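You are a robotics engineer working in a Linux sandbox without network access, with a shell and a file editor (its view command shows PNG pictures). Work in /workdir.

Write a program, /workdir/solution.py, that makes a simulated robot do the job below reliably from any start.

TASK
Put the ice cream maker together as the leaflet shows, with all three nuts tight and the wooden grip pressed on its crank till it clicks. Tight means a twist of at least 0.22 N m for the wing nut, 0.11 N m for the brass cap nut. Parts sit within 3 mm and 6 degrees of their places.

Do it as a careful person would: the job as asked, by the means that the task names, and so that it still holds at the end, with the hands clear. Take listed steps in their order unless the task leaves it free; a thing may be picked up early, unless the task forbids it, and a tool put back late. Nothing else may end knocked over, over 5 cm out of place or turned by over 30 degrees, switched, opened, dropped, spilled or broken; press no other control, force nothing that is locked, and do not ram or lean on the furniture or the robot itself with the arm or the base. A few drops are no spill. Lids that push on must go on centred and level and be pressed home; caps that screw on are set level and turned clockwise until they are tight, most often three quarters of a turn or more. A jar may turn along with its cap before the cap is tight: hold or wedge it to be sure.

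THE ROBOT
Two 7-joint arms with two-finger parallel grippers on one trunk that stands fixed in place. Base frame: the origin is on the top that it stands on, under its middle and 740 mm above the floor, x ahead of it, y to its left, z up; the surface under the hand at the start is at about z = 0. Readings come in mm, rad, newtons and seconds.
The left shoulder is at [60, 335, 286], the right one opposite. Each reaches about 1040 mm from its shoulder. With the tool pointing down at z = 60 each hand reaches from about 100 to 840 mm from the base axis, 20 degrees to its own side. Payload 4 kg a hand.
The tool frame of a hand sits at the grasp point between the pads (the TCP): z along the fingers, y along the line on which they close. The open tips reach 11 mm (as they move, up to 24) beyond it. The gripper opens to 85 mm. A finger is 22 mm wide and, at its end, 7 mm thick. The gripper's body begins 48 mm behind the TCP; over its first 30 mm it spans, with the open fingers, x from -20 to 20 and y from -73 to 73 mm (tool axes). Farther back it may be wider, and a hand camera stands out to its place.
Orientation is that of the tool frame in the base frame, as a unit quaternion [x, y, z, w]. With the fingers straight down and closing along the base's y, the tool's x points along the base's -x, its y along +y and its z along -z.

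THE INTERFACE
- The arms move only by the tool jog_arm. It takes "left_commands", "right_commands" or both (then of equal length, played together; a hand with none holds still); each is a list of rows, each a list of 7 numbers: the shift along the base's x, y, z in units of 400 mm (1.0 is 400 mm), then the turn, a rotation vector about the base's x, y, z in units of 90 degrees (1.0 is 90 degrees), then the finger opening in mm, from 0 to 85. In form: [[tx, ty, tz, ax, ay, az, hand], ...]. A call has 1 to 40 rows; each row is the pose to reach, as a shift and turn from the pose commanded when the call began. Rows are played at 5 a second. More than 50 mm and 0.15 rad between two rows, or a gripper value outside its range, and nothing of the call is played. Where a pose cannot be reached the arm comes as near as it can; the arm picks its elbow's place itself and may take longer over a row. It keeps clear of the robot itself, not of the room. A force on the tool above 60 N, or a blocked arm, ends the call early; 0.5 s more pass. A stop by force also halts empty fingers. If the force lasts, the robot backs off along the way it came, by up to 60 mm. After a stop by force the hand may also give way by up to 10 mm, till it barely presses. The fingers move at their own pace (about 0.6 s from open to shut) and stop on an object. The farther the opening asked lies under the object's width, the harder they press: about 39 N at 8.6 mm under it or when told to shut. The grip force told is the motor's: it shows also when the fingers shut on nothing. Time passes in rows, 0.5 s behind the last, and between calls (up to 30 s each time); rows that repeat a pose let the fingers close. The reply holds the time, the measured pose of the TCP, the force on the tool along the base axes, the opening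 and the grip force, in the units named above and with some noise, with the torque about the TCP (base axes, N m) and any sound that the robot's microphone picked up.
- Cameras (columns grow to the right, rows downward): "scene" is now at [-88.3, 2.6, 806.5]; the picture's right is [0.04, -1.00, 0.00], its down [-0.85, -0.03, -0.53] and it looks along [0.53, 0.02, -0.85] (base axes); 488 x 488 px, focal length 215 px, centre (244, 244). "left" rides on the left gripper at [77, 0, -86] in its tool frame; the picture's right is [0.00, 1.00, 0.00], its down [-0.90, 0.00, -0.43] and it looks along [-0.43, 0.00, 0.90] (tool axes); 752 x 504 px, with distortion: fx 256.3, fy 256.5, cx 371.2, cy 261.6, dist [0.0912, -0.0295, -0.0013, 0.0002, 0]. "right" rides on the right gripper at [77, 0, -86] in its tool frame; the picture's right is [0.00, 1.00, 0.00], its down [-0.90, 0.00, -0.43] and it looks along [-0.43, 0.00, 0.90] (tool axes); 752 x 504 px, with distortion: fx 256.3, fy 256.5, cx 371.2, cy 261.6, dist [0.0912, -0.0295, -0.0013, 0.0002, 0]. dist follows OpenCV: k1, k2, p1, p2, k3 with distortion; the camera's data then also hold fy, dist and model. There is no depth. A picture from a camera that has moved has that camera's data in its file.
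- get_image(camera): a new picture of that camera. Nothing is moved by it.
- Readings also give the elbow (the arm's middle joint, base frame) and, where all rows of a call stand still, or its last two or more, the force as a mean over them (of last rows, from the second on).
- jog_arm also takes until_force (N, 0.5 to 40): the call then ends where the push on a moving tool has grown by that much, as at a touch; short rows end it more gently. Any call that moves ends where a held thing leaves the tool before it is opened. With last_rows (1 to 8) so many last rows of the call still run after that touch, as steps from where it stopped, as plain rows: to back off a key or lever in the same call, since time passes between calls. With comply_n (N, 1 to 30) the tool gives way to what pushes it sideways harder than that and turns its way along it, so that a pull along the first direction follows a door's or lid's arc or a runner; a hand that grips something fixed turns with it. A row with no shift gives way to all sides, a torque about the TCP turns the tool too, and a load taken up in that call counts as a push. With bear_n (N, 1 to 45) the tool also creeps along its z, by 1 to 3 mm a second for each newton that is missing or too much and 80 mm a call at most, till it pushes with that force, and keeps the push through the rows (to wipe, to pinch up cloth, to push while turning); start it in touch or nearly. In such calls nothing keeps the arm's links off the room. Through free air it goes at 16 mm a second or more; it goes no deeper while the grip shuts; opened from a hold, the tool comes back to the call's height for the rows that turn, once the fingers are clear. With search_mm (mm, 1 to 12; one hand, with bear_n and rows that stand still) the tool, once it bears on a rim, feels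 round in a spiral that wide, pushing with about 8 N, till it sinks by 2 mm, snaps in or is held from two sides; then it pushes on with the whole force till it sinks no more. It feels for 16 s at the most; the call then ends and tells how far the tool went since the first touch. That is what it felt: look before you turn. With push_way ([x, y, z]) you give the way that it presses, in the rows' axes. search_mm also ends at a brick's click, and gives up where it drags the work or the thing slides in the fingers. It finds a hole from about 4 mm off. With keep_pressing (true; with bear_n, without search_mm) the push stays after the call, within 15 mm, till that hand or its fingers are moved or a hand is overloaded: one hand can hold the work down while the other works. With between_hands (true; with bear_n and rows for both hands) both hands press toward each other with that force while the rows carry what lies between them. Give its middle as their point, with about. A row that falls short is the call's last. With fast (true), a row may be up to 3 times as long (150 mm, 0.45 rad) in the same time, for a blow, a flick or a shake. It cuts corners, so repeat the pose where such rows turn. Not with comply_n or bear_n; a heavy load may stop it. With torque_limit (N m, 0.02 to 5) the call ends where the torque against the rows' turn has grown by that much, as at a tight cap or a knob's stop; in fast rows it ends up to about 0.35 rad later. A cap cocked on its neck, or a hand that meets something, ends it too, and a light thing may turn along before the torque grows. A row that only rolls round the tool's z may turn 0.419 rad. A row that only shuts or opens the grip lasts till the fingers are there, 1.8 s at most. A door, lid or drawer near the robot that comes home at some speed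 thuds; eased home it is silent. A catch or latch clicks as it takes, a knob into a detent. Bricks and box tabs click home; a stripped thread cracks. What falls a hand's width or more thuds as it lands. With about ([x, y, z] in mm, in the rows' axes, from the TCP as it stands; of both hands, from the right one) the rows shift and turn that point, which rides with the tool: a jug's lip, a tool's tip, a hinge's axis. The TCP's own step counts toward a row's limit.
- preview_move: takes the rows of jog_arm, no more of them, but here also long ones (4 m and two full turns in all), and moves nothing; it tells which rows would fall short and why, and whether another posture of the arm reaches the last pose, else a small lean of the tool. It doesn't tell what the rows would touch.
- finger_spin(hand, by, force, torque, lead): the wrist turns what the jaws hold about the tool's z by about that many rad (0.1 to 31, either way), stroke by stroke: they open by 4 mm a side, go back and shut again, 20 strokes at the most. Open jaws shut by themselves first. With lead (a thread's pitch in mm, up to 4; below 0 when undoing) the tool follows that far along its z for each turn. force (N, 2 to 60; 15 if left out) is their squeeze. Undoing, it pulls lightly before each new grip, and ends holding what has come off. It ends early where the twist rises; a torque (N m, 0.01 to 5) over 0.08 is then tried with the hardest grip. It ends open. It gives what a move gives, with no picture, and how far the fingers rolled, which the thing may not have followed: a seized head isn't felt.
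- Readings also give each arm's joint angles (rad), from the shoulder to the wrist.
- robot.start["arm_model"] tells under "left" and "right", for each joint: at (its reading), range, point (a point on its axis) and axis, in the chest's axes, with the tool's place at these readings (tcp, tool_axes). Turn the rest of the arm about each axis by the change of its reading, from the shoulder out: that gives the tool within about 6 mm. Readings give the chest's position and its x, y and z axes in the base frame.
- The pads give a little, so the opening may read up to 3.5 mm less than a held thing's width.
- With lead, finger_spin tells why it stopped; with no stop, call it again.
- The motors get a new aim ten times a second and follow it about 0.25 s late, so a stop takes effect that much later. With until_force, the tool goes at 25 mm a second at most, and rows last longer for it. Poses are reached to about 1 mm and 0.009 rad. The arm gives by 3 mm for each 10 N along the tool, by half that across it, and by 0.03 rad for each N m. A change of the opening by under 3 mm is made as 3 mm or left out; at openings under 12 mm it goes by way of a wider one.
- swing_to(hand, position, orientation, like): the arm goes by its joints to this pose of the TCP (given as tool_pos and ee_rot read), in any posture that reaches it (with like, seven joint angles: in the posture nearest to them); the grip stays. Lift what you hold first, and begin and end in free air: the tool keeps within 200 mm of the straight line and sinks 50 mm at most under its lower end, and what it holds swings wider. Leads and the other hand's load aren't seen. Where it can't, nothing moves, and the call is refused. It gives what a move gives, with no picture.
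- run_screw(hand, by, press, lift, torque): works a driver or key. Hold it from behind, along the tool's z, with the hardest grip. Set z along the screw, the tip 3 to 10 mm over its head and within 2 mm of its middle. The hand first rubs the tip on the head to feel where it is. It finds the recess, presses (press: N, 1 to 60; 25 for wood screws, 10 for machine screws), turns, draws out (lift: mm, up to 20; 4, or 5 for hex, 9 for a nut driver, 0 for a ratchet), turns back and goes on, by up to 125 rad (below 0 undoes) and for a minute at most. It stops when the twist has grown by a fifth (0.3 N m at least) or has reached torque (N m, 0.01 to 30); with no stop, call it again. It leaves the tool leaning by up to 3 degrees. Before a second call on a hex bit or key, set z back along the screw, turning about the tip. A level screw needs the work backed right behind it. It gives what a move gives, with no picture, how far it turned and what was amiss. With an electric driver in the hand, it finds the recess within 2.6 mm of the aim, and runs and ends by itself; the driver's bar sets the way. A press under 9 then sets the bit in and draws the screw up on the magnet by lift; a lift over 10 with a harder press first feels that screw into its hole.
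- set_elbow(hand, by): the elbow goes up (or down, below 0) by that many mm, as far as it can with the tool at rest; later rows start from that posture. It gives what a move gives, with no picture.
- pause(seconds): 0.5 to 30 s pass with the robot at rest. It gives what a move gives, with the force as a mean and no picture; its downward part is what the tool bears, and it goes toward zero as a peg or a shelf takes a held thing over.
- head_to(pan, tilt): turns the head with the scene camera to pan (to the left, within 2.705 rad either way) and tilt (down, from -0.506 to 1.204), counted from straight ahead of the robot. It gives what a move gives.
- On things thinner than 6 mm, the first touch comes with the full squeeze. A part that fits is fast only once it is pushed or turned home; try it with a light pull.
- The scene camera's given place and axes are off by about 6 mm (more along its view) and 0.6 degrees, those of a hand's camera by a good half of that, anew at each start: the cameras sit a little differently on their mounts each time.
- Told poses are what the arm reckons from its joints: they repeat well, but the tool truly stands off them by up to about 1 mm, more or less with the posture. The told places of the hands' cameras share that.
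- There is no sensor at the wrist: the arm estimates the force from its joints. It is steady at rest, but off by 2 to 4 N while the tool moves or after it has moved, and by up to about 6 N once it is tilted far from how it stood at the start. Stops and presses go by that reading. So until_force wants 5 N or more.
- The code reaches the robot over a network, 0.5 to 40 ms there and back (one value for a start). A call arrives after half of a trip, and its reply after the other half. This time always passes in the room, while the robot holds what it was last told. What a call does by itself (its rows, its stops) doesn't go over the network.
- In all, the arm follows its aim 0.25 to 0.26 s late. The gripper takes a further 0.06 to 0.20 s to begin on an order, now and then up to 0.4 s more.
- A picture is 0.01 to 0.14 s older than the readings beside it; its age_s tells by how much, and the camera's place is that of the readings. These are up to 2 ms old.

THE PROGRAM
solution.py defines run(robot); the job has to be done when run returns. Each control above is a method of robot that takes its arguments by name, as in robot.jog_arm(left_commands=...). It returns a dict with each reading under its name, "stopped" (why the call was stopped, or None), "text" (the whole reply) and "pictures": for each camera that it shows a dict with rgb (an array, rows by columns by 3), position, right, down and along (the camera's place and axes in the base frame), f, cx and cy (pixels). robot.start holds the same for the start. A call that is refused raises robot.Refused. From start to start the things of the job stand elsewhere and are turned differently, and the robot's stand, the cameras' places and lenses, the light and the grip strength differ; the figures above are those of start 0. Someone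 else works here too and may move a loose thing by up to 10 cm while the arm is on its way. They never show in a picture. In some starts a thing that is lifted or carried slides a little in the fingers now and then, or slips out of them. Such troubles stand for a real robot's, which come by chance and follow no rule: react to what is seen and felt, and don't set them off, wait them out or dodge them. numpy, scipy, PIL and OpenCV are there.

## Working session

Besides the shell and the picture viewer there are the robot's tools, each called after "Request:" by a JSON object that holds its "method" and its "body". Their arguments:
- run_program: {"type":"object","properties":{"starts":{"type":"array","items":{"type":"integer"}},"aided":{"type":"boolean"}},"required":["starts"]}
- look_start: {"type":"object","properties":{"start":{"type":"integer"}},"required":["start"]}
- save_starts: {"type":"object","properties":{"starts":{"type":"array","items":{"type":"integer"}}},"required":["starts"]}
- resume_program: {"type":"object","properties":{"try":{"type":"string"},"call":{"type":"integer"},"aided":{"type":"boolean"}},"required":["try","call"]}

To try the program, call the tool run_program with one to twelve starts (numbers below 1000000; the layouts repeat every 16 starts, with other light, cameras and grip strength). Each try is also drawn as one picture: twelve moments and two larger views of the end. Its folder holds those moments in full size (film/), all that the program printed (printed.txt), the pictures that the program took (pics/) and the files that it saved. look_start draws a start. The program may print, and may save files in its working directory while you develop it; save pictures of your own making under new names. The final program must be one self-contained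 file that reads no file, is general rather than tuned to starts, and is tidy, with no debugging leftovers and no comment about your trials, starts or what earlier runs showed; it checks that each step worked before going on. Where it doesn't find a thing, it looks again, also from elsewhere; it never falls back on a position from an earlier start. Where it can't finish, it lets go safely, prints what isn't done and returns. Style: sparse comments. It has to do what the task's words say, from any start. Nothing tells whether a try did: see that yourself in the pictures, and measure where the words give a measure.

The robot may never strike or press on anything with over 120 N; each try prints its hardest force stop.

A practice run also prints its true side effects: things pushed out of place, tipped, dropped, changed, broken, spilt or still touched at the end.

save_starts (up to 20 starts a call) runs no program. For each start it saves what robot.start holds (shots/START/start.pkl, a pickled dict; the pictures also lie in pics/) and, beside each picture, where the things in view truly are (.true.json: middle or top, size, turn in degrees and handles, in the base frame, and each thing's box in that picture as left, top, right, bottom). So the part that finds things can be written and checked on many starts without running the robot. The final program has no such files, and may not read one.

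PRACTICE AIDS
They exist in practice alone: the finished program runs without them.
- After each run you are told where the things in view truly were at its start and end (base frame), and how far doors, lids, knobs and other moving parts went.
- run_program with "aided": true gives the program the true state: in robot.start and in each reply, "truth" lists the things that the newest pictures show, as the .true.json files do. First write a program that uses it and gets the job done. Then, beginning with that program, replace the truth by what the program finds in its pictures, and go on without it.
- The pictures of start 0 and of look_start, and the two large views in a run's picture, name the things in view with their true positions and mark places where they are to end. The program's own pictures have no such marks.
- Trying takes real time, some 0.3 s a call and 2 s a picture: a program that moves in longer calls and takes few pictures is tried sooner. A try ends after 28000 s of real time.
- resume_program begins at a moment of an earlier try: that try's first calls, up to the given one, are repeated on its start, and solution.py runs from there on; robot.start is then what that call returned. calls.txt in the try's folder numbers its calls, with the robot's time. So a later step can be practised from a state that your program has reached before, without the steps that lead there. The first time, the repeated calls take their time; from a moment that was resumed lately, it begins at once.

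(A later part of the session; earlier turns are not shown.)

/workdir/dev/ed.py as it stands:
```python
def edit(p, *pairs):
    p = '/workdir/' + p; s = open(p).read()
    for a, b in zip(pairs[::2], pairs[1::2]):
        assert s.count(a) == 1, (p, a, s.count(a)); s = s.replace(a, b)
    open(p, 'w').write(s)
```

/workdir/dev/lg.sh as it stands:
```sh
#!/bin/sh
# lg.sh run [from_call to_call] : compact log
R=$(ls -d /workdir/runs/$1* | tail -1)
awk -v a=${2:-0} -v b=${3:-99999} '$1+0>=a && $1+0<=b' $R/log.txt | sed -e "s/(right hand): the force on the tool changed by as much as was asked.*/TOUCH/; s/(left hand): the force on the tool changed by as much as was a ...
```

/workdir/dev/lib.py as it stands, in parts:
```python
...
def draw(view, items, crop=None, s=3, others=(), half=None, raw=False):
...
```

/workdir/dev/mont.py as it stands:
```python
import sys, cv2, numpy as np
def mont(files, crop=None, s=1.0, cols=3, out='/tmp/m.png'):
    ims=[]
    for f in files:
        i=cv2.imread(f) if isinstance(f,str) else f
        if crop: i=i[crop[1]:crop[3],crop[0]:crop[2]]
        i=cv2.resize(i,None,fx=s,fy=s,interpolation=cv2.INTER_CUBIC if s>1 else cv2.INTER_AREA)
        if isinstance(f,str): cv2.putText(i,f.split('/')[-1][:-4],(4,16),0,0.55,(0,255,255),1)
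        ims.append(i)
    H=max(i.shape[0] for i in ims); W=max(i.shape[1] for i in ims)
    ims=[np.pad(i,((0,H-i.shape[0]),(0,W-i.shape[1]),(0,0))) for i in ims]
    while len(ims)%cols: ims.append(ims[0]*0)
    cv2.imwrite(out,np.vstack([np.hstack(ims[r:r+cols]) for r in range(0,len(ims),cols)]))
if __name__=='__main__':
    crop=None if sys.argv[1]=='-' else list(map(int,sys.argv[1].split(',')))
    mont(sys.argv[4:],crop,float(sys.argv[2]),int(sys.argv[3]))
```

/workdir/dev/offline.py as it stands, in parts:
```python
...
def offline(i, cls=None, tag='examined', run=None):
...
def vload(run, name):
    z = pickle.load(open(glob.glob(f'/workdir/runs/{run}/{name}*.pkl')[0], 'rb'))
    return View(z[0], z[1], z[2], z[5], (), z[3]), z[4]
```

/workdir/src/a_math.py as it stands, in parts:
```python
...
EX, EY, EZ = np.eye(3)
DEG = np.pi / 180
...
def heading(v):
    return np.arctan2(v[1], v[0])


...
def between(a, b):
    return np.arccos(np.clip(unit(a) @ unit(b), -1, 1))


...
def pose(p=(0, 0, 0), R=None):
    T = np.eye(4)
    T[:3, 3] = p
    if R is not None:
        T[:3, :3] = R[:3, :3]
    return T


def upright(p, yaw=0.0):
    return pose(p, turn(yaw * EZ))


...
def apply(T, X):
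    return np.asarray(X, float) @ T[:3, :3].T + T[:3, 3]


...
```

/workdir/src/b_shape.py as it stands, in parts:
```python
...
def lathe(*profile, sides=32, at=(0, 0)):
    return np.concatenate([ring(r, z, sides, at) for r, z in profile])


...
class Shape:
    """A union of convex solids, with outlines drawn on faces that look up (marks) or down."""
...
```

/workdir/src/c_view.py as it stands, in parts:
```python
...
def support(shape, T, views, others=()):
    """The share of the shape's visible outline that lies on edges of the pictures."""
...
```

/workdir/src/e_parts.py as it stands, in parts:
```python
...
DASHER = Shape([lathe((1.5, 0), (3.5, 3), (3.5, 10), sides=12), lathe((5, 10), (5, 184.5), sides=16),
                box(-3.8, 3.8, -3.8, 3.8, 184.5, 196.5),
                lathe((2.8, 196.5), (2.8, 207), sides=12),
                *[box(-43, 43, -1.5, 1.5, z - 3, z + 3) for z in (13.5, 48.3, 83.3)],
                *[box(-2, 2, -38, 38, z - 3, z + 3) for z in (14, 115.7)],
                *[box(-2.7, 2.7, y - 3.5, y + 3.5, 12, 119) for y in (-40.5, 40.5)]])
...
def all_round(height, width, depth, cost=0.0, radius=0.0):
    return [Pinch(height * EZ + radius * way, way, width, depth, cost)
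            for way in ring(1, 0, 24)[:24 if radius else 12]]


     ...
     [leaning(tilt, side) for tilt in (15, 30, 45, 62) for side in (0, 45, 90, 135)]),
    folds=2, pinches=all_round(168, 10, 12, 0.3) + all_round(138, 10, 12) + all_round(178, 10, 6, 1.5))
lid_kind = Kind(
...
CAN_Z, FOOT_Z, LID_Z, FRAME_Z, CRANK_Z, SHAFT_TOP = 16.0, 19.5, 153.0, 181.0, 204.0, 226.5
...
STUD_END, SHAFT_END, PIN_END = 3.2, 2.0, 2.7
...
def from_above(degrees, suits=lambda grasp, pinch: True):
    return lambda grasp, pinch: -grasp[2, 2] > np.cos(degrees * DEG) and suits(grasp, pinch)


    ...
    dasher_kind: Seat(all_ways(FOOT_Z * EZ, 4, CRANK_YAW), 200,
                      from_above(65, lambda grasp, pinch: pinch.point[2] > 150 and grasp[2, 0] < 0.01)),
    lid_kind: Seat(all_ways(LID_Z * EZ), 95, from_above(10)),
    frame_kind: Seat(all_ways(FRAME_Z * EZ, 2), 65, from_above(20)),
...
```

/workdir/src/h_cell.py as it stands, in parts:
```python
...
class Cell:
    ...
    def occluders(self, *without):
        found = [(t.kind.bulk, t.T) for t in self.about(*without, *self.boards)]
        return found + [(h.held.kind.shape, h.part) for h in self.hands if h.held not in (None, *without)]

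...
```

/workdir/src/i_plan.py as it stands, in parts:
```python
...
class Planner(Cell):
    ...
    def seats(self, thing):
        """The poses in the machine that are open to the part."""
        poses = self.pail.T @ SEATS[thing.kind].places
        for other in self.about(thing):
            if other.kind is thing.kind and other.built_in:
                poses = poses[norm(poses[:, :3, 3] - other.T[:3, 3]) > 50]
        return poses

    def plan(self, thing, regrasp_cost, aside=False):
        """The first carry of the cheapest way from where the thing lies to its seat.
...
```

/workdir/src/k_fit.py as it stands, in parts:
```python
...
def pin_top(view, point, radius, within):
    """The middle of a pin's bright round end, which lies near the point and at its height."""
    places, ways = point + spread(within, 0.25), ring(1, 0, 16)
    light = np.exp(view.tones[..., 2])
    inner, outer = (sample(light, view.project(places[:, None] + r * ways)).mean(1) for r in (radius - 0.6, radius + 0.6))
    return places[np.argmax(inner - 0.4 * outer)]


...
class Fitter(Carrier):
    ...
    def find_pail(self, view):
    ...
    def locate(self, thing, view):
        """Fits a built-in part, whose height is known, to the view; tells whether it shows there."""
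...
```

View /tmp/m.png

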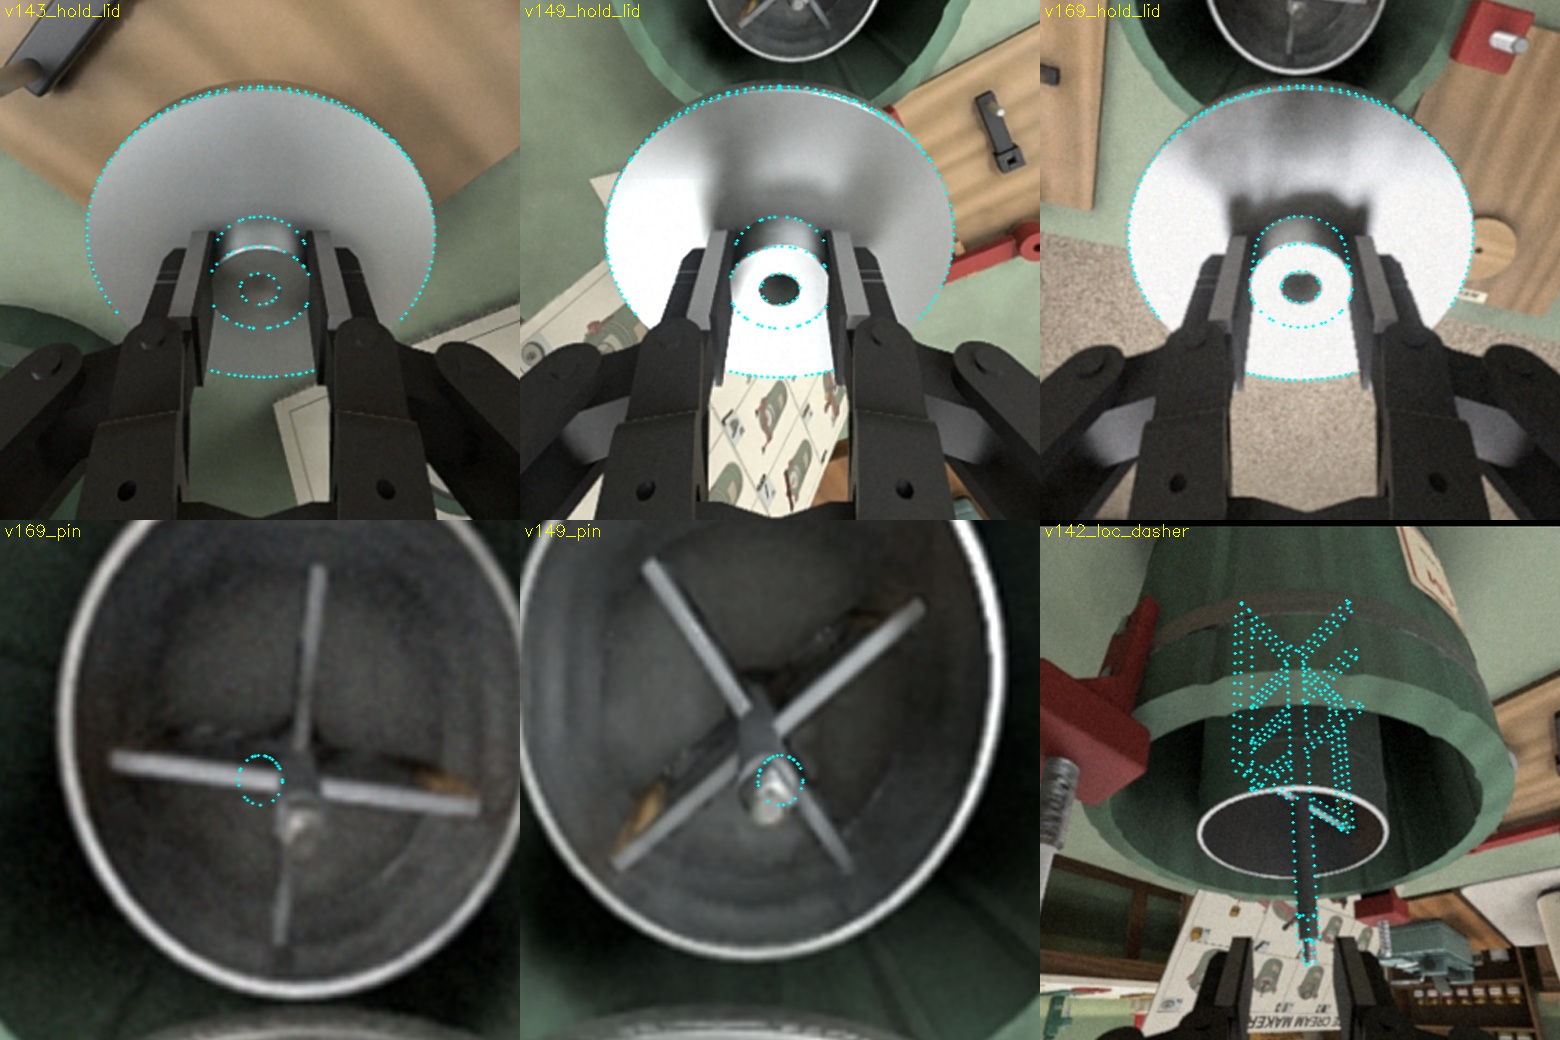

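```bash
cd /workdir; X='finger_spin|pail' dev/lg.sh 043_start17 335 700 | cut -c1-175
```

```text
335 813s STATE s5 call 335
335 813s ===== 6 tightening wing nut 2
341 824s study wing nut -> [1] [ 799.5 -285.2 8.5] z[-0.955 0.296 0. ] yaw -107.2 like 0.83 
346 835s study wing nut -> [2] [ 799.3 -283.6 8.6] z[-0.97 0.242 -0. ] yaw -104.0 like 0.79 0.72 (1.8s)
346 835s plan wing nut -> [5] right cost 10.2 lean 15/-0 pinch [ 0. 0. 17.] w38 at [ 6.5 0. 18.6] [ 718.5 -428.5 8.5] z[-0.707 0.707 0. ] yaw -135.0 
352 856s study wing nut -> [3] [ 799.2 -283.8 8.6] z[-0.962 0.273 -0.001] yaw -105.8 like 0.75 0.74 0.72 (2.6s)
354 862s jog_arm r uf8 [784.0, -278.9, 29.1] F [-1.2, 1.7, 0.0] Mz -0.03 w 50.4 
358 866s check_hold -> . wing nut pinch at [ 6.2 0.2 19.2] axis [ 0.969 0.014 -0.248] w 38.9 sup 0.88 
358 866s pick wing nut -> True (3.2s)
361 869s check_hold -> . wing nut pinch at [ 6.4 0.1 19.2] axis [ 0.972 0.02 -0.236] w 38.9 sup 0.83 
363 873s jog_arm r uf6 [707.8, -417.8, 29.4] F [-1.1, 1.4, 0.4] Mz 0.05 w 38.9 
369 888s study wing nut -> [1] [ 719.2 -429.8 8.5] z[-0.717 0.697 -0. ] yaw -134.2 like 0.81 
374 902s study wing nut -> [2] [ 719.6 -428.7 8.6] z[-0.725 0.689 -0. ] yaw -133.5 like 0.77 0.69 (1.6s)
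374 902s plan wing nut -> [5] right cost 6.1 lean 45/-0 pinch [ 0. 0. 17.] w38 at [-6.5 0. 18.6] [200. 135. 8.] yaw 75.0 
380 920s study wing nut -> [3] [ 719.5 -429.8 8.5] z[-0.724 0.69 0. ] yaw -133.6 like 0.83 0.63 0.78 (2.2s)
382 927s jog_arm r uf8 [701.2, -412.1, 25.9] F [-3.0, 1.3, -1.0] Mz 0.17 w 58.3 
386 930s check_hold -> . wing nut pinch at [-7.2 0. 17.6] axis [-0.706 0.008 -0.708] w 38.9 sup 0.82 
386 930s pick wing nut -> True (2.8s)
392 945s check_hold -> . wing nut pinch at [-6.9 -0. 17.9] axis [-0.688 0.004 -0.725] w 38.9 sup 0.85 
394 949s jog_arm r uf6 [182.4, 139.7, 33.6] F [-3.7, 1.5, -0.1] Mz -0.04 w 38.9 
405 980s study wing nut -> [1] [200. 133.8 8. ] yaw 74.9 like 0.64 
410 989s study wing nut -> [2] [199.9 134. 8. ] z[ 0.001 -0. 1. ] yaw 74.9 like 0.63 0.29 (1.9s)
410 989s plan wing nut -> [5] right cost 0.1 lean 0/-0 pinch [0. 0. 9.] w17 at [ 0. 0. 18.3] final 
414 997s study wing nut -> [3] [200. 134.2 8. ] z[ 0.001 -0. 1. ] yaw 75.5 like 0.62 0.29 0.66 (2.4s)
416 1003s jog_arm r uf8 [200.7, 135.3, 34.8] F [-1.8, 0.7, 1.5] Mz 0.05 w 36.4 
419 1008s pick wing nut -> False (2.6s)
425 1016s study wing nut -> () [200.3 135.1 8. ] z[ 0.001 -0. 1. ] yaw 75.4 like 0.00 (4.1s)
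452 1100s survey -> [7] (7.8s)
455 1118s study wing nut -> () [173.3 197.4 22.9] z[-0.044 0.106 -0.993] yaw 52.7 like 0.20 (3.8s)
481 1203s survey -> [7] (7.5s)
484 1220s study wing nut -> () [176.9 204.3 12.2] z[-0.852 -0.522 0.036] yaw -57.6 like 0.23 (4.0s)
510 1307s survey -> [7] (7.0s)
513 1318s study wing nut -> [1] [ 635.3 -269.8 32.9] z[-0.018 0.054 -0.998] yaw 140.5 like 0.44 (2.3s)
518 1339s study wing nut -> [1] [ 637. -272.7 32. ] z[ 0. 0. -1.] yaw 132.9 like 0.45 0.48 (2.6s)
523 1349s study wing nut -> [2] [ 642. -271. 32.] z[-0. -0. -1.] yaw 100.4 like 0.39 0.52 (1.7s)
523 1349s plan TROUBLE no way to take hold of the wing nut
526 1353s study crank -> [1] [ 647.2 -275. 8. ] yaw 131.1 like 0.78 
529 1362s study crank -> [2] [ 647.6 -274.3 8.1] z[-0.001 0.001 1. ] yaw 131.6 like 0.78 0.85 
529 1362s plan TROUBLE no way to take hold of the crank
529 1362s !!!!! TROUBLE no way to take hold of the crank
537 1383s locate frame -> True [ 346.6 -136.3 181.2] z[ 0.001 -0.002 1. ] yaw 134.8 sup 0.87 like 0.82 
542 1392s study wing nut -> () [ 629. -266.2 23.9] z[ 0.632 0.488 -0.602] yaw 127.7 like 0.45 (3.0s)
569 1473s survey -> [7] (5.0s)
572 1488s study wing nut -> () [171.9 197.2 7.4] z[ 0.041 -0.016 0.999] yaw 76.8 like 0.29 (2.6s)
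598 1572s survey -> [7] (5.4s)
601 1587s study wing nut -> () [177. 204.1 12.1] z[-0.858 -0.512 0.046] yaw -57.9 like 0.27 (2.9s)
627 1671s survey -> [7] (5.6s)
630 1686s study wing nut -> () [172.2 197.3 7.1] z[ 0.03 -0.015 0.999] yaw 77.2 like 0.30 (3.0s)
656 1771s survey -> [7] (5.8s)
659 1786s study wing nut -> () [171.4 198. 6.5] z[ 0.042 -0.037 0.998] yaw -104.5 like 0.26 (2.9s)
685 1871s survey -> [7] (6.1s)
688 1886s study wing nut -> () [171.6 197.4 6.8] z[ 0.043 -0.022 0.999] yaw 77.0 like 0.30 (3.1s)
688 1886s !!!!! TROUBLE the wing nut is not to be made out
695 1916s locate frame -> True [ 346.7 -136.3 181.3] z[ 0.002 -0.004 1. ] yaw 134.8 sup 0.88 like 0.84 
```

```bash
cd /workdir/runs/043_start17; ls v40* v41* v42* v45* v48* v57* v68*| grep jpg | tr '\n' ' '; python3 /workdir/dev/mont.py - 0.75 4 v405_wingnut.jpg v410_wingnut.jpg v414_wingnut.jpg v425_wingnut.jpg v455_wingnut.jpg v484_wingnut.jpg v572_wingnut.jpg v688_wingnut.jpg
```

```text
v405_wingnut.jpg v410_wingnut.jpg v414_wingnut.jpg v425_wingnut.jpg v455_wingnut.jpg v484_wingnut.jpg v572_wingnut.jpg v688_wingnut.jpg 
```

View /tmp/m.png

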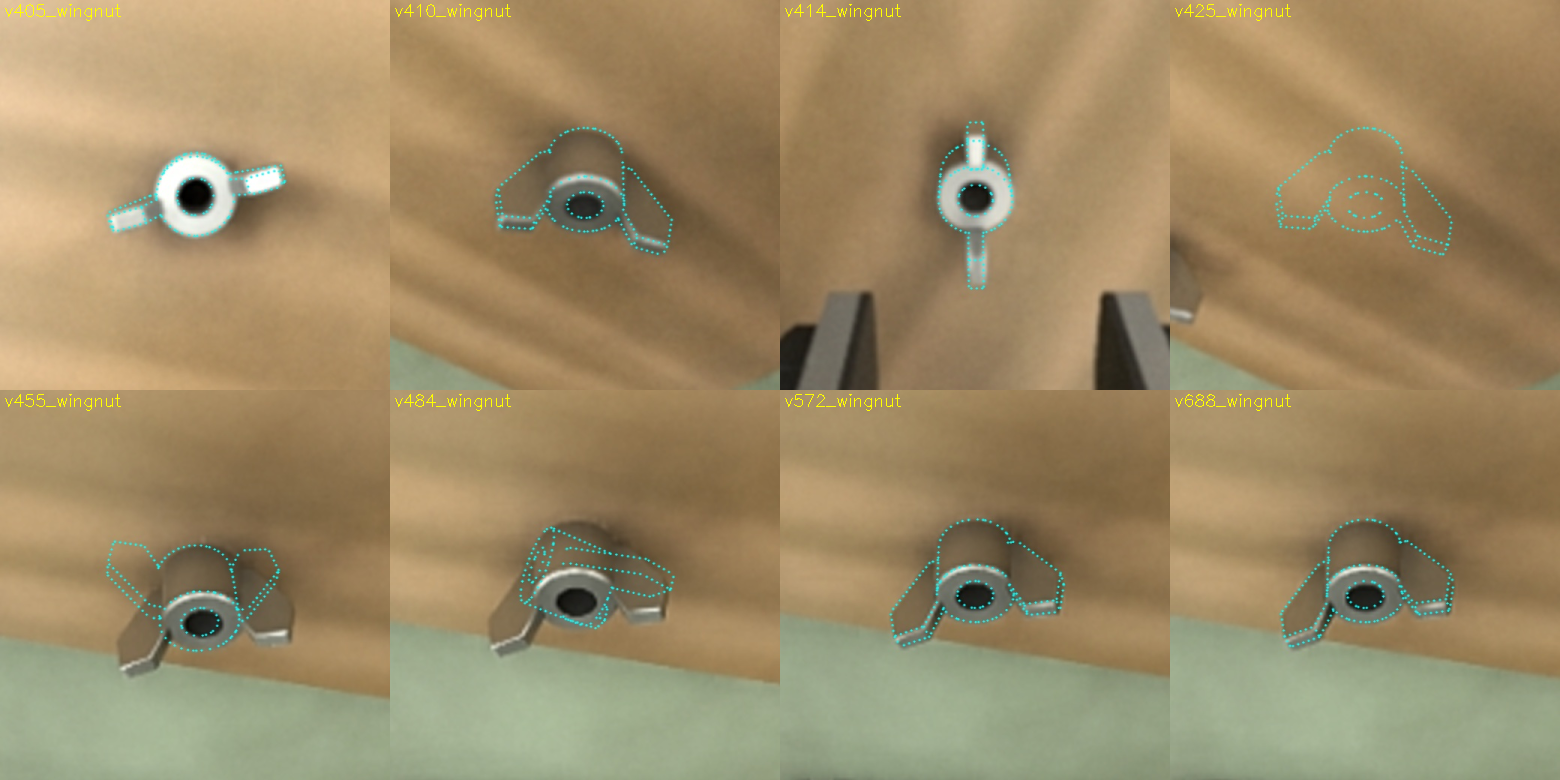

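```bash
cd /workdir
cat dev/ed.py dev/lib.py | head -70; cat dev/tplan.py
```

```text
def edit(p, *pairs):
    p = '/workdir/' + p; s = open(p).read()
    for a, b in zip(pairs[::2], pairs[1::2]):
        assert s.count(a) == 1, (p, a, s.count(a)); s = s.replace(a, b)
    open(p, 'w').write(s)
import glob, pickle, json, sys, os, time
for _f in sorted(glob.glob('/workdir/src/*.py')):
    exec(compile(open(_f).read(), _f, 'exec'))
sys.path.insert(0, '/workdir/dev')
from mont import mont
np.set_printoptions(precision=2, suppress=True, linewidth=200)

def draw(view, items, crop=None, s=3, others=(), half=None, raw=False):
    if crop is None and half:
        c = view.project(apply(items[0][1], (items[0][0].points.max(0)+items[0][0].points.min(0))/2)); crop = [int(c[0]-half), int(c[1]-half), int(c[0]+half), int(c[1]+half)]
    if crop is None: crop = [0, 0, *view.size]
    M = np.array([[s, 0, -s*crop[0]+(s-1)/2], [0, s, -s*crop[1]+(s-1)/2]], float)
    im = cv2.warpAffine(view.rgb[..., ::-1], M, (int(s*(crop[2]-crop[0])), int(s*(crop[3]-crop[1]))), flags=cv2.INTER_CUBIC)
    if raw: return im
    for k, (shape, T) in enumerate(items):
        X, uv, n = view.contour(shape, T, others, step=max(1.0, 5/s))
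        for u in uv @ M[:, :2].T + M[:, 2]:
            cv2.circle(im, tuple((u*16).astype(int).tolist()), 14, [(255,255,0),(255,0,255),(0,255,255),(0,0,255)][k%4], -1, cv2.LINE_AA, 4)
    return im

_m = {}
def loadv(run, name, hand=None):
    z = pickle.load(open(f'/workdir/runs/{run}/{name}.pkl', 'rb')); p = z['pic']; r = z['read']
    cam = told_camera(p)
    h = hand or min(HANDS, key=lambda h: norm(cam[:3, 3] - r[h + '_tool_pos']))
    if (run, h) not in _m:
        vs = []
        for f in sorted(glob.glob(f'/workdir/runs/{run}/pics/*_{h}.png'))[:5]:
            q = json.load(open(f[:-3] + 'json')); q['rgb'] = cv2.imread(f)[..., ::-1].copy(); vs.append(View(q, np.eye(4)))
        _m[run, h] = finger_mount(vs)
    tool = cam @ inverse(pose([76.8, 0, -86.5 if h == 'left' else -86.95], axes([-0.4305, 0, 0.9025], EY)))
    return View(p, tool @ _m[run, h], tool, r[h + '_width'])
def free(T0): return near(T0, 30, 1)
def flat(T): return np.r_[T[:2, 2] / 0.002]
def each_solid(shape, T, views, its=(4, 3, 2, 1.5, 1.5)):
    """Fit shift and scale per solid to check dimensions."""
    for i, so in enumerate(shape.solids):
        c = (so.max(0) + so.min(0)) / 2; x = np.r_[0, 0, 0, 0, 0, 0.]; half = (so.max(0) - so.min(0)) / 2
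        rest = [(Shape([s for j, s in enumerate(shape.solids) if j != i]), T)] if len(shape.solids) > 1 else []
        for reach in its:
            sh = Shape([c + x[:3] + (so - c) * (1 + x[3:] / half)]); seen = []
            for v in views:
                X, uv, n = v.contour(sh, T, rest, step=1.5)
                if len(X) < 3: continue
                s = np.arange(-reach, reach + .01, .125); e = v.edge(uv[:, None] + s[:, None] * n[:, None], n[:, None]); k = e.argmax(1)
                ok = (k > 0) & (k < len(s) - 1) & (e.max(1) > 0.015)
                seen.append((v, ((apply(inverse(T), X) - c - x[:3]) / (1 + x[3:] / half))[ok], (uv + s[k][:, None] * n)[ok], n[ok]))
            x = least_squares(lambda x: np.concatenate([np.sum((v.project(apply(T, c + x[:3] + X * (1 + x[3:] / half))) - uv) * n, 1) for v, X, uv, n in seen] + [x * .1]), x, loss='cauchy', f_scale=.5).x
            x[3:] = np.maximum(x[3:], -0.8 * half)
        print(i, 'lo', c + x[:3] - half - x[3:], 'hi', c + x[:3] + half + x[3:], ' was', c - half, c + half)

def circle(T, views, r, z, at=(0, 0), others=(), its=(5, 3, 2, 1.5), tag='', fixz=False):
    x = np.array([at[0], at[1], z, r], float); a = np.arange(90) * 4 * DEG; u = np.c_[np.cos(a), np.sin(a), 0 * a]
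    for reach in its:
        seen = []
        for v in views:
            X = apply(T, x[:3] + x[3] * u); uv = v.project(X); n = unit(np.roll(uv, 1, 0) - np.roll(uv, -1, 0))[:, ::-1] * [1, -1]
            s = np.arange(-reach, reach + .01, .125); e = v.edge(uv[:, None] + s[:, None] * n[:, None], n[:, None]); k = e.argmax(1)
            ok = (k > 0) & (k < len(s) - 1) & (e.max(1) > 0.012) & v.shows(X, others)
            seen.append((v, u[ok], (uv + s[k][:, None] * n)[ok], n[ok]))
        o = least_squares(lambda x: np.concatenate([np.sum((v.project(apply(T, x[:3] + x[3] * u)) - uv) * n, 1) for v, u, uv, n in seen] + [[(x[2] - z) * (100 if fixz else .1)]]), x, loss='cauchy', f_scale=.5); x = o.x
    print(tag, 'circle xy', x[:2], 'z %.1f r %.2f' % (x[2], x[3]), 'n', len(o.fun), 'med %.2f' % np.median(np.abs(o.fun)))

def survey(i):
    """views (hand views..., scene last), truth dict of layout"""
exec(open('/workdir/dev/offline.py').read())
def lean_of(G): return between(G[:3, 2], -EZ) / DEG
def around(z, x=0, y=0, n=24, a0=0): return np.array([upright([x, y, z], a0 + a) for a in np.arange(n) * 2 * np.pi / n])
def top(G, p): return lean_of(G) < 1
SETTLED = pickle.load(open('/tmp/settled%d.pkl' % (int(sys.argv[1]) > 23), 'rb'))
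only = os.environ.get('ONLY', '')
for i in map(int, sys.argv[1:]):
    c = offline(i, Planner); P = c.pail.T
    seats = [(c.can, Seat(around(16), 205, lambda G, p: lean_of(G) < 20)),
      (c.dasher, Seat(around(19.5, n=4, a0=8 * DEG), 200, lambda G, p: p.point[2] > 150 and lean_of(G) < 65 and G[2, 0] < 0.01)),
      (c.lid, Seat(around(153), 95, lambda G, p: lean_of(G) < 20)),
      (c.frame, Seat(around(181, n=2), 60, lambda G, p: lean_of(G) < 20)),
      (c.wing_nuts[0], Seat(around(200, 110), 35, lambda G, p: top(G, p) and p.width < 20)),
      (c.wing_nuts[1], Seat(around(200, -110), 35, lambda G, p: top(G, p) and p.width < 20)),
      (c.crank, Seat(around(204, n=1, a0=(8 + 90 * np.sign(P[1, 1])) * DEG), 40, lambda G, p: top(G, p) and p.width > 20)),
      (c.cap, Seat(around(222), 35, top, ('right',))),
      (c.grip, Seat(around(212, 0, 65 * np.sign(P[1, 1])), 45, top))]
    out = []
    for t, T in zip(c.things, SETTLED[i]): t.T = T
    P = c.pail.T
    for t, seat in seats:
        t0 = time.time(); txt = ''
        try:
            for n in range(5 if only in t.kind.name else 0):
                p = c.plan(t, seat, 3 + n / 2); A = t.T @ p.grasp
                txt += '%s%.0f/%.0f(%.0f)' % (p.hand.side[0], lean_of(A), abs(np.arcsin(A[2, 1])) / DEG, p.cost)
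                if p.goals is None: break
                t.T = p.goals[0]; txt += '>%s%.0f ' % ('S' if t.T[2, 2] > .9 else 'L', lean_of(t.T @ p.grasp))
        except Trouble as e:
            txt += ' FAIL'; G = c.grip.T; c.grip.T = None
            try: txt += ' nogrip %.0f' % c.plan(t, seat, 3).cost
            except Trouble: pass
            c.grip.T = G
        if txt: out.append('%s %s%s' % (t.kind.name[:2], txt, ' %.0fs' % (time.time() - t0) if time.time() - t0 > 15 else ''))
        t.T = P @ seat.places[0]; t.built_in = True
    print(i % 16, '|'.join(out), flush=True)
```

```bash
cd /workdir; ls /tmp/settled* /tmp/surveys.pkl; cp /tmp/settled*.pkl dev/ 2>/dev/null
python3 - <<'E'
exec(open('dev/ed.py').read())
edit('src/e_parts.py',
 "pinches=all_round(168, 10, 12, 0.3) + all_round(138, 10, 12) + all_round(178, 10, 6, 1.5))",
 "pinches=all_round(136, 10, 12) + all_round(152, 10, 12, 0.4) + all_round(167, 10, 13, 1.2))",
 """200,
                      from_above(65, lambda grasp, pinch: pinch.point[2] > 150 and grasp[2, 0] < 0.01)),""",
 """200,
                      from_above(65, lambda grasp, pinch: grasp[2, 0] < 0.01)),""")
E
cat > dev/tplan.py <<'E'
exec(open('/workdir/dev/offline.py').read())
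def lean_of(G): return between(G[:3, 2], -EZ) / DEG
only = os.environ.get('ONLY', '')
for i in map(int, sys.argv[1:]):
    c = offline(i, Job); out = []
    for t, T in zip(c.things, pickle.load(open('/workdir/dev/settled%d.pkl' % (i > 23), 'rb'))[i]): t.T = T
    if c.pail.T[1, 1] < 0: c.pail.T = c.pail.T @ upright(0, np.pi)
    for t in (c.can, c.dasher, c.lid, c.frame, *c.wing_nuts, c.crank, c.cap, c.grip):
        t0 = time.time(); txt = ''
        try:
            for n in range(5 if only in t.kind.name else 0):
                p = c.plan(t, 3 + n / 2); A = t.T @ p.grasp
                txt += '%s%.0f/%.0f@%.0f(%.1f)' % (p.hand.side[0], lean_of(A), abs(np.arcsin(A[2, 1])) / DEG, p.pinch.point[2], p.cost)
                if p.goals is None: txt += ' final lean %.0f' % lean_of(p.grasp); break
                t.T = p.goals[0]; txt += '>%s%.0f ' % ('S' if t.T[2, 2] > .9 else 'L', lean_of(t.T @ p.grasp))
        except Trouble as e: txt += ' FAIL'
        if txt: out.append('%s %s%s' % (t.kind.name[:2], txt, ' %.0fs' % (time.time() - t0) if time.time() - t0 > 15 else ''))
        t.T = c.seats(t)[0]; t.built_in = True
    print(i % 16, '|'.join(out), flush=True)
E
cat dev/both.sh; ONLY=dasher dev/both.sh dev/tplan.py
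```

```text
/tmp/settled0.pkl
/tmp/settled1.pkl
/tmp/surveys.pkl
cd /workdir; export OMP_NUM_THREADS=1 OPENBLAS_NUM_THREADS=1; (python3 $1 16 17 18 19 20 21 22 23 > /tmp/a.txt 2>&1 & python3 $1 24 25 26 27 28 29 30 31 > /tmp/b.txt 2>&1; wait); cat /tmp/a.txt /tmp/b.txtbash: dev/both.sh: Permission denied
```

```bash
cd /workdir; ONLY=dasher sh dev/both.sh dev/tplan.py
```

```text
0 da l30/0@152(4.0) final lean 60
1 da l33/15@167(7.0) final lean 60
2 da l46/33@167(8.8) final lean 60
3 da r30/0@167(6.2) final lean 60
4 da r36/10@152(6.6) final lean 60
5 da l37/16@167(7.1) final lean 60
6 da r30/30@136(13.8)>L30 l30/0@167(4.2) final lean 60
7 da l31/1@136(8.1)>L30 l30/0@152(3.9) final lean 60
8 da r6/6@167(8.1)>L15 l30/0@167(4.1) final lean 60
9 da r29/29@167(18.5)>L33 r30/0@167(4.1) final lean 60
10 da r28/0@167(4.4) final lean 62
11 da l30/0@167(4.2) final lean 60
12 da l41/18@167(6.3) final lean 60
13 da l36/4@167(4.1) final lean 60
14 da l30/5@152(5.0) final lean 60
15 da l33/30@136(15.4)>L33 r30/0@167(4.1) final lean 60
```

```bash
cd /workdir; cat runs/*/log.txt | grep -a 'check_hold ->' | sed -E 's/.*-> \. ([a-z ]+) pinch.* sup ([0-9.]+).*/\1 \2/' | python3 -c "
import sys,collections,numpy as np
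d=collections.defaultdict(list)
for l in sys.stdin:
    try: *n,v=l.split(); d[' '.join(n)].append(float(v))
    except: pass
for k,v in d.items(): print(k,len(v),np.round(np.percentile(v,[0,5,25,50,100]),2))
"
cat > /tmp/t1.py <<'E'
exec(open('/workdir/dev/offline.py').read())
ims=[]
for run, name in [('043_start16','v149_pin'),('043_start16','v197_pin'),('043_start26','v169_pin')] + [(r, os.path.basename(sorted(glob.glob(f'/workdir/runs/{r}/v*_pin.pkl'))[0])[:-4]) for r in ('043_start17','043_start19')]:
    c = offline(int(run[-2:]), Job, 's2', '/workdir/runs/' + run)
    v, Ts = vload(run, name)
    c.find_pail(v); c.locate(c.can, v)
    c.dasher.T = upright([*c.can.T[:2,3], FOOT_Z], heading(c.dasher.T[:3,0]))
    t0=time.time(); ok = c.locate(c.dasher, v); T = c.dasher.T
    top = apply(T, 207*EZ); p = pin_top(v, top, SHAFT_END, 3.5)
    print(run, name, ok, support(DASHER, T, [v], c.occluders(c.dasher)), 'foot', T[:3,3]-c.can.T[:3,3], 'top', top, 'pin', p, 'old', Ts[0][:3,3], time.time()-t0)
    ims.append(draw(v, [(DASHER, T), (Shape([lathe((3.5,-.1),(3.5,0))]), pose(p))], half=55, s=4.5, others=c.occluders(c.dasher)))
cv2.imwrite('/tmp/m.png', np.vstack([np.hstack(ims[:3]), np.hstack(ims[3:]+[ims[0]*0])]))
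E
python3 /tmp/t1.py; grep -a TRUTH runs/043_start1[79]/log.txt | sed -n '3p;10p' | cut -c1-250
```

```text
can 24 [0.88 0.89 0.9  0.91 0.93]
dasher 34 [0.41 0.67 0.85 0.89 0.93]
lid 44 [0.28 0.46 0.87 0.89 0.93]
frame 52 [0.86 0.87 0.9  0.91 0.94]
wing nut 54 [0.76 0.79 0.82 0.84 0.9 ]
crank 6 [0.86 0.86 0.89 0.92 0.94]
cap nut 10 [0.84 0.84 0.86 0.88 0.9 ]
grip 19 [0.8  0.81 0.82 0.86 0.91]
043_start16 v149_pin True 0.8224557737510856 foot [ 1.65 -2.72  3.47] top [355.62 -72.95 226.32] pin [356.12 -71.45 226.32] old [356.1  -71.42 226.53] 0.3887603282928467
043_start16 v197_pin True 0.8994708994708994 foot [-0.16  0.37  3.48] top [349.56 -62.01 226.5 ] pin [349.06 -62.51 226.5 ] old [349.11 -62.32 226.51] 0.39650559425354004
043_start26 v169_pin True 0.8596611290912368 foot [-0.36  0.7   3.41] top [ 315.47 -158.74  226.14] pin [ 315.47 -161.49  226.14] old [ 316.69 -169.36  226.6 ] 0.3588719367980957
043_start17 v148_pin True 0.7858156912815354 foot [ 3.2  -0.78  3.49] top [ 357.81 -141.03  226.34] pin [ 358.56 -141.28  226.34] old [ 358.51 -141.42  226.52] 0.42244434356689453
043_start19 v146_pin True 0.9006849315068494 foot [-1.67 -1.84  3.43] top [ 283.9  -122.8   225.84] pin [ 283.4  -124.3   225.84] old [ 283.57 -124.3   226.66] 0.4015321731567383
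runs/043_start17/log.txt:116  288s    TRUTH [('pail', 346.0, -134.0, 104.0, 135.0, 0), ('can', 348.0, -134.0, 89.0, -39.0, 0), ('dasher', 353.0, -137.0, 123.0, 143.0, 3)]
runs/043_start19/log.txt:117  276s    TRUTH [('pail', 276.0, -134.0, 104.0, 135.0, 0), ('can', 276.0, -133.0, 89.0, -131.0, 0), ('dasher', 280.0, -129.0, 123.0, 53.0, 3)]
```

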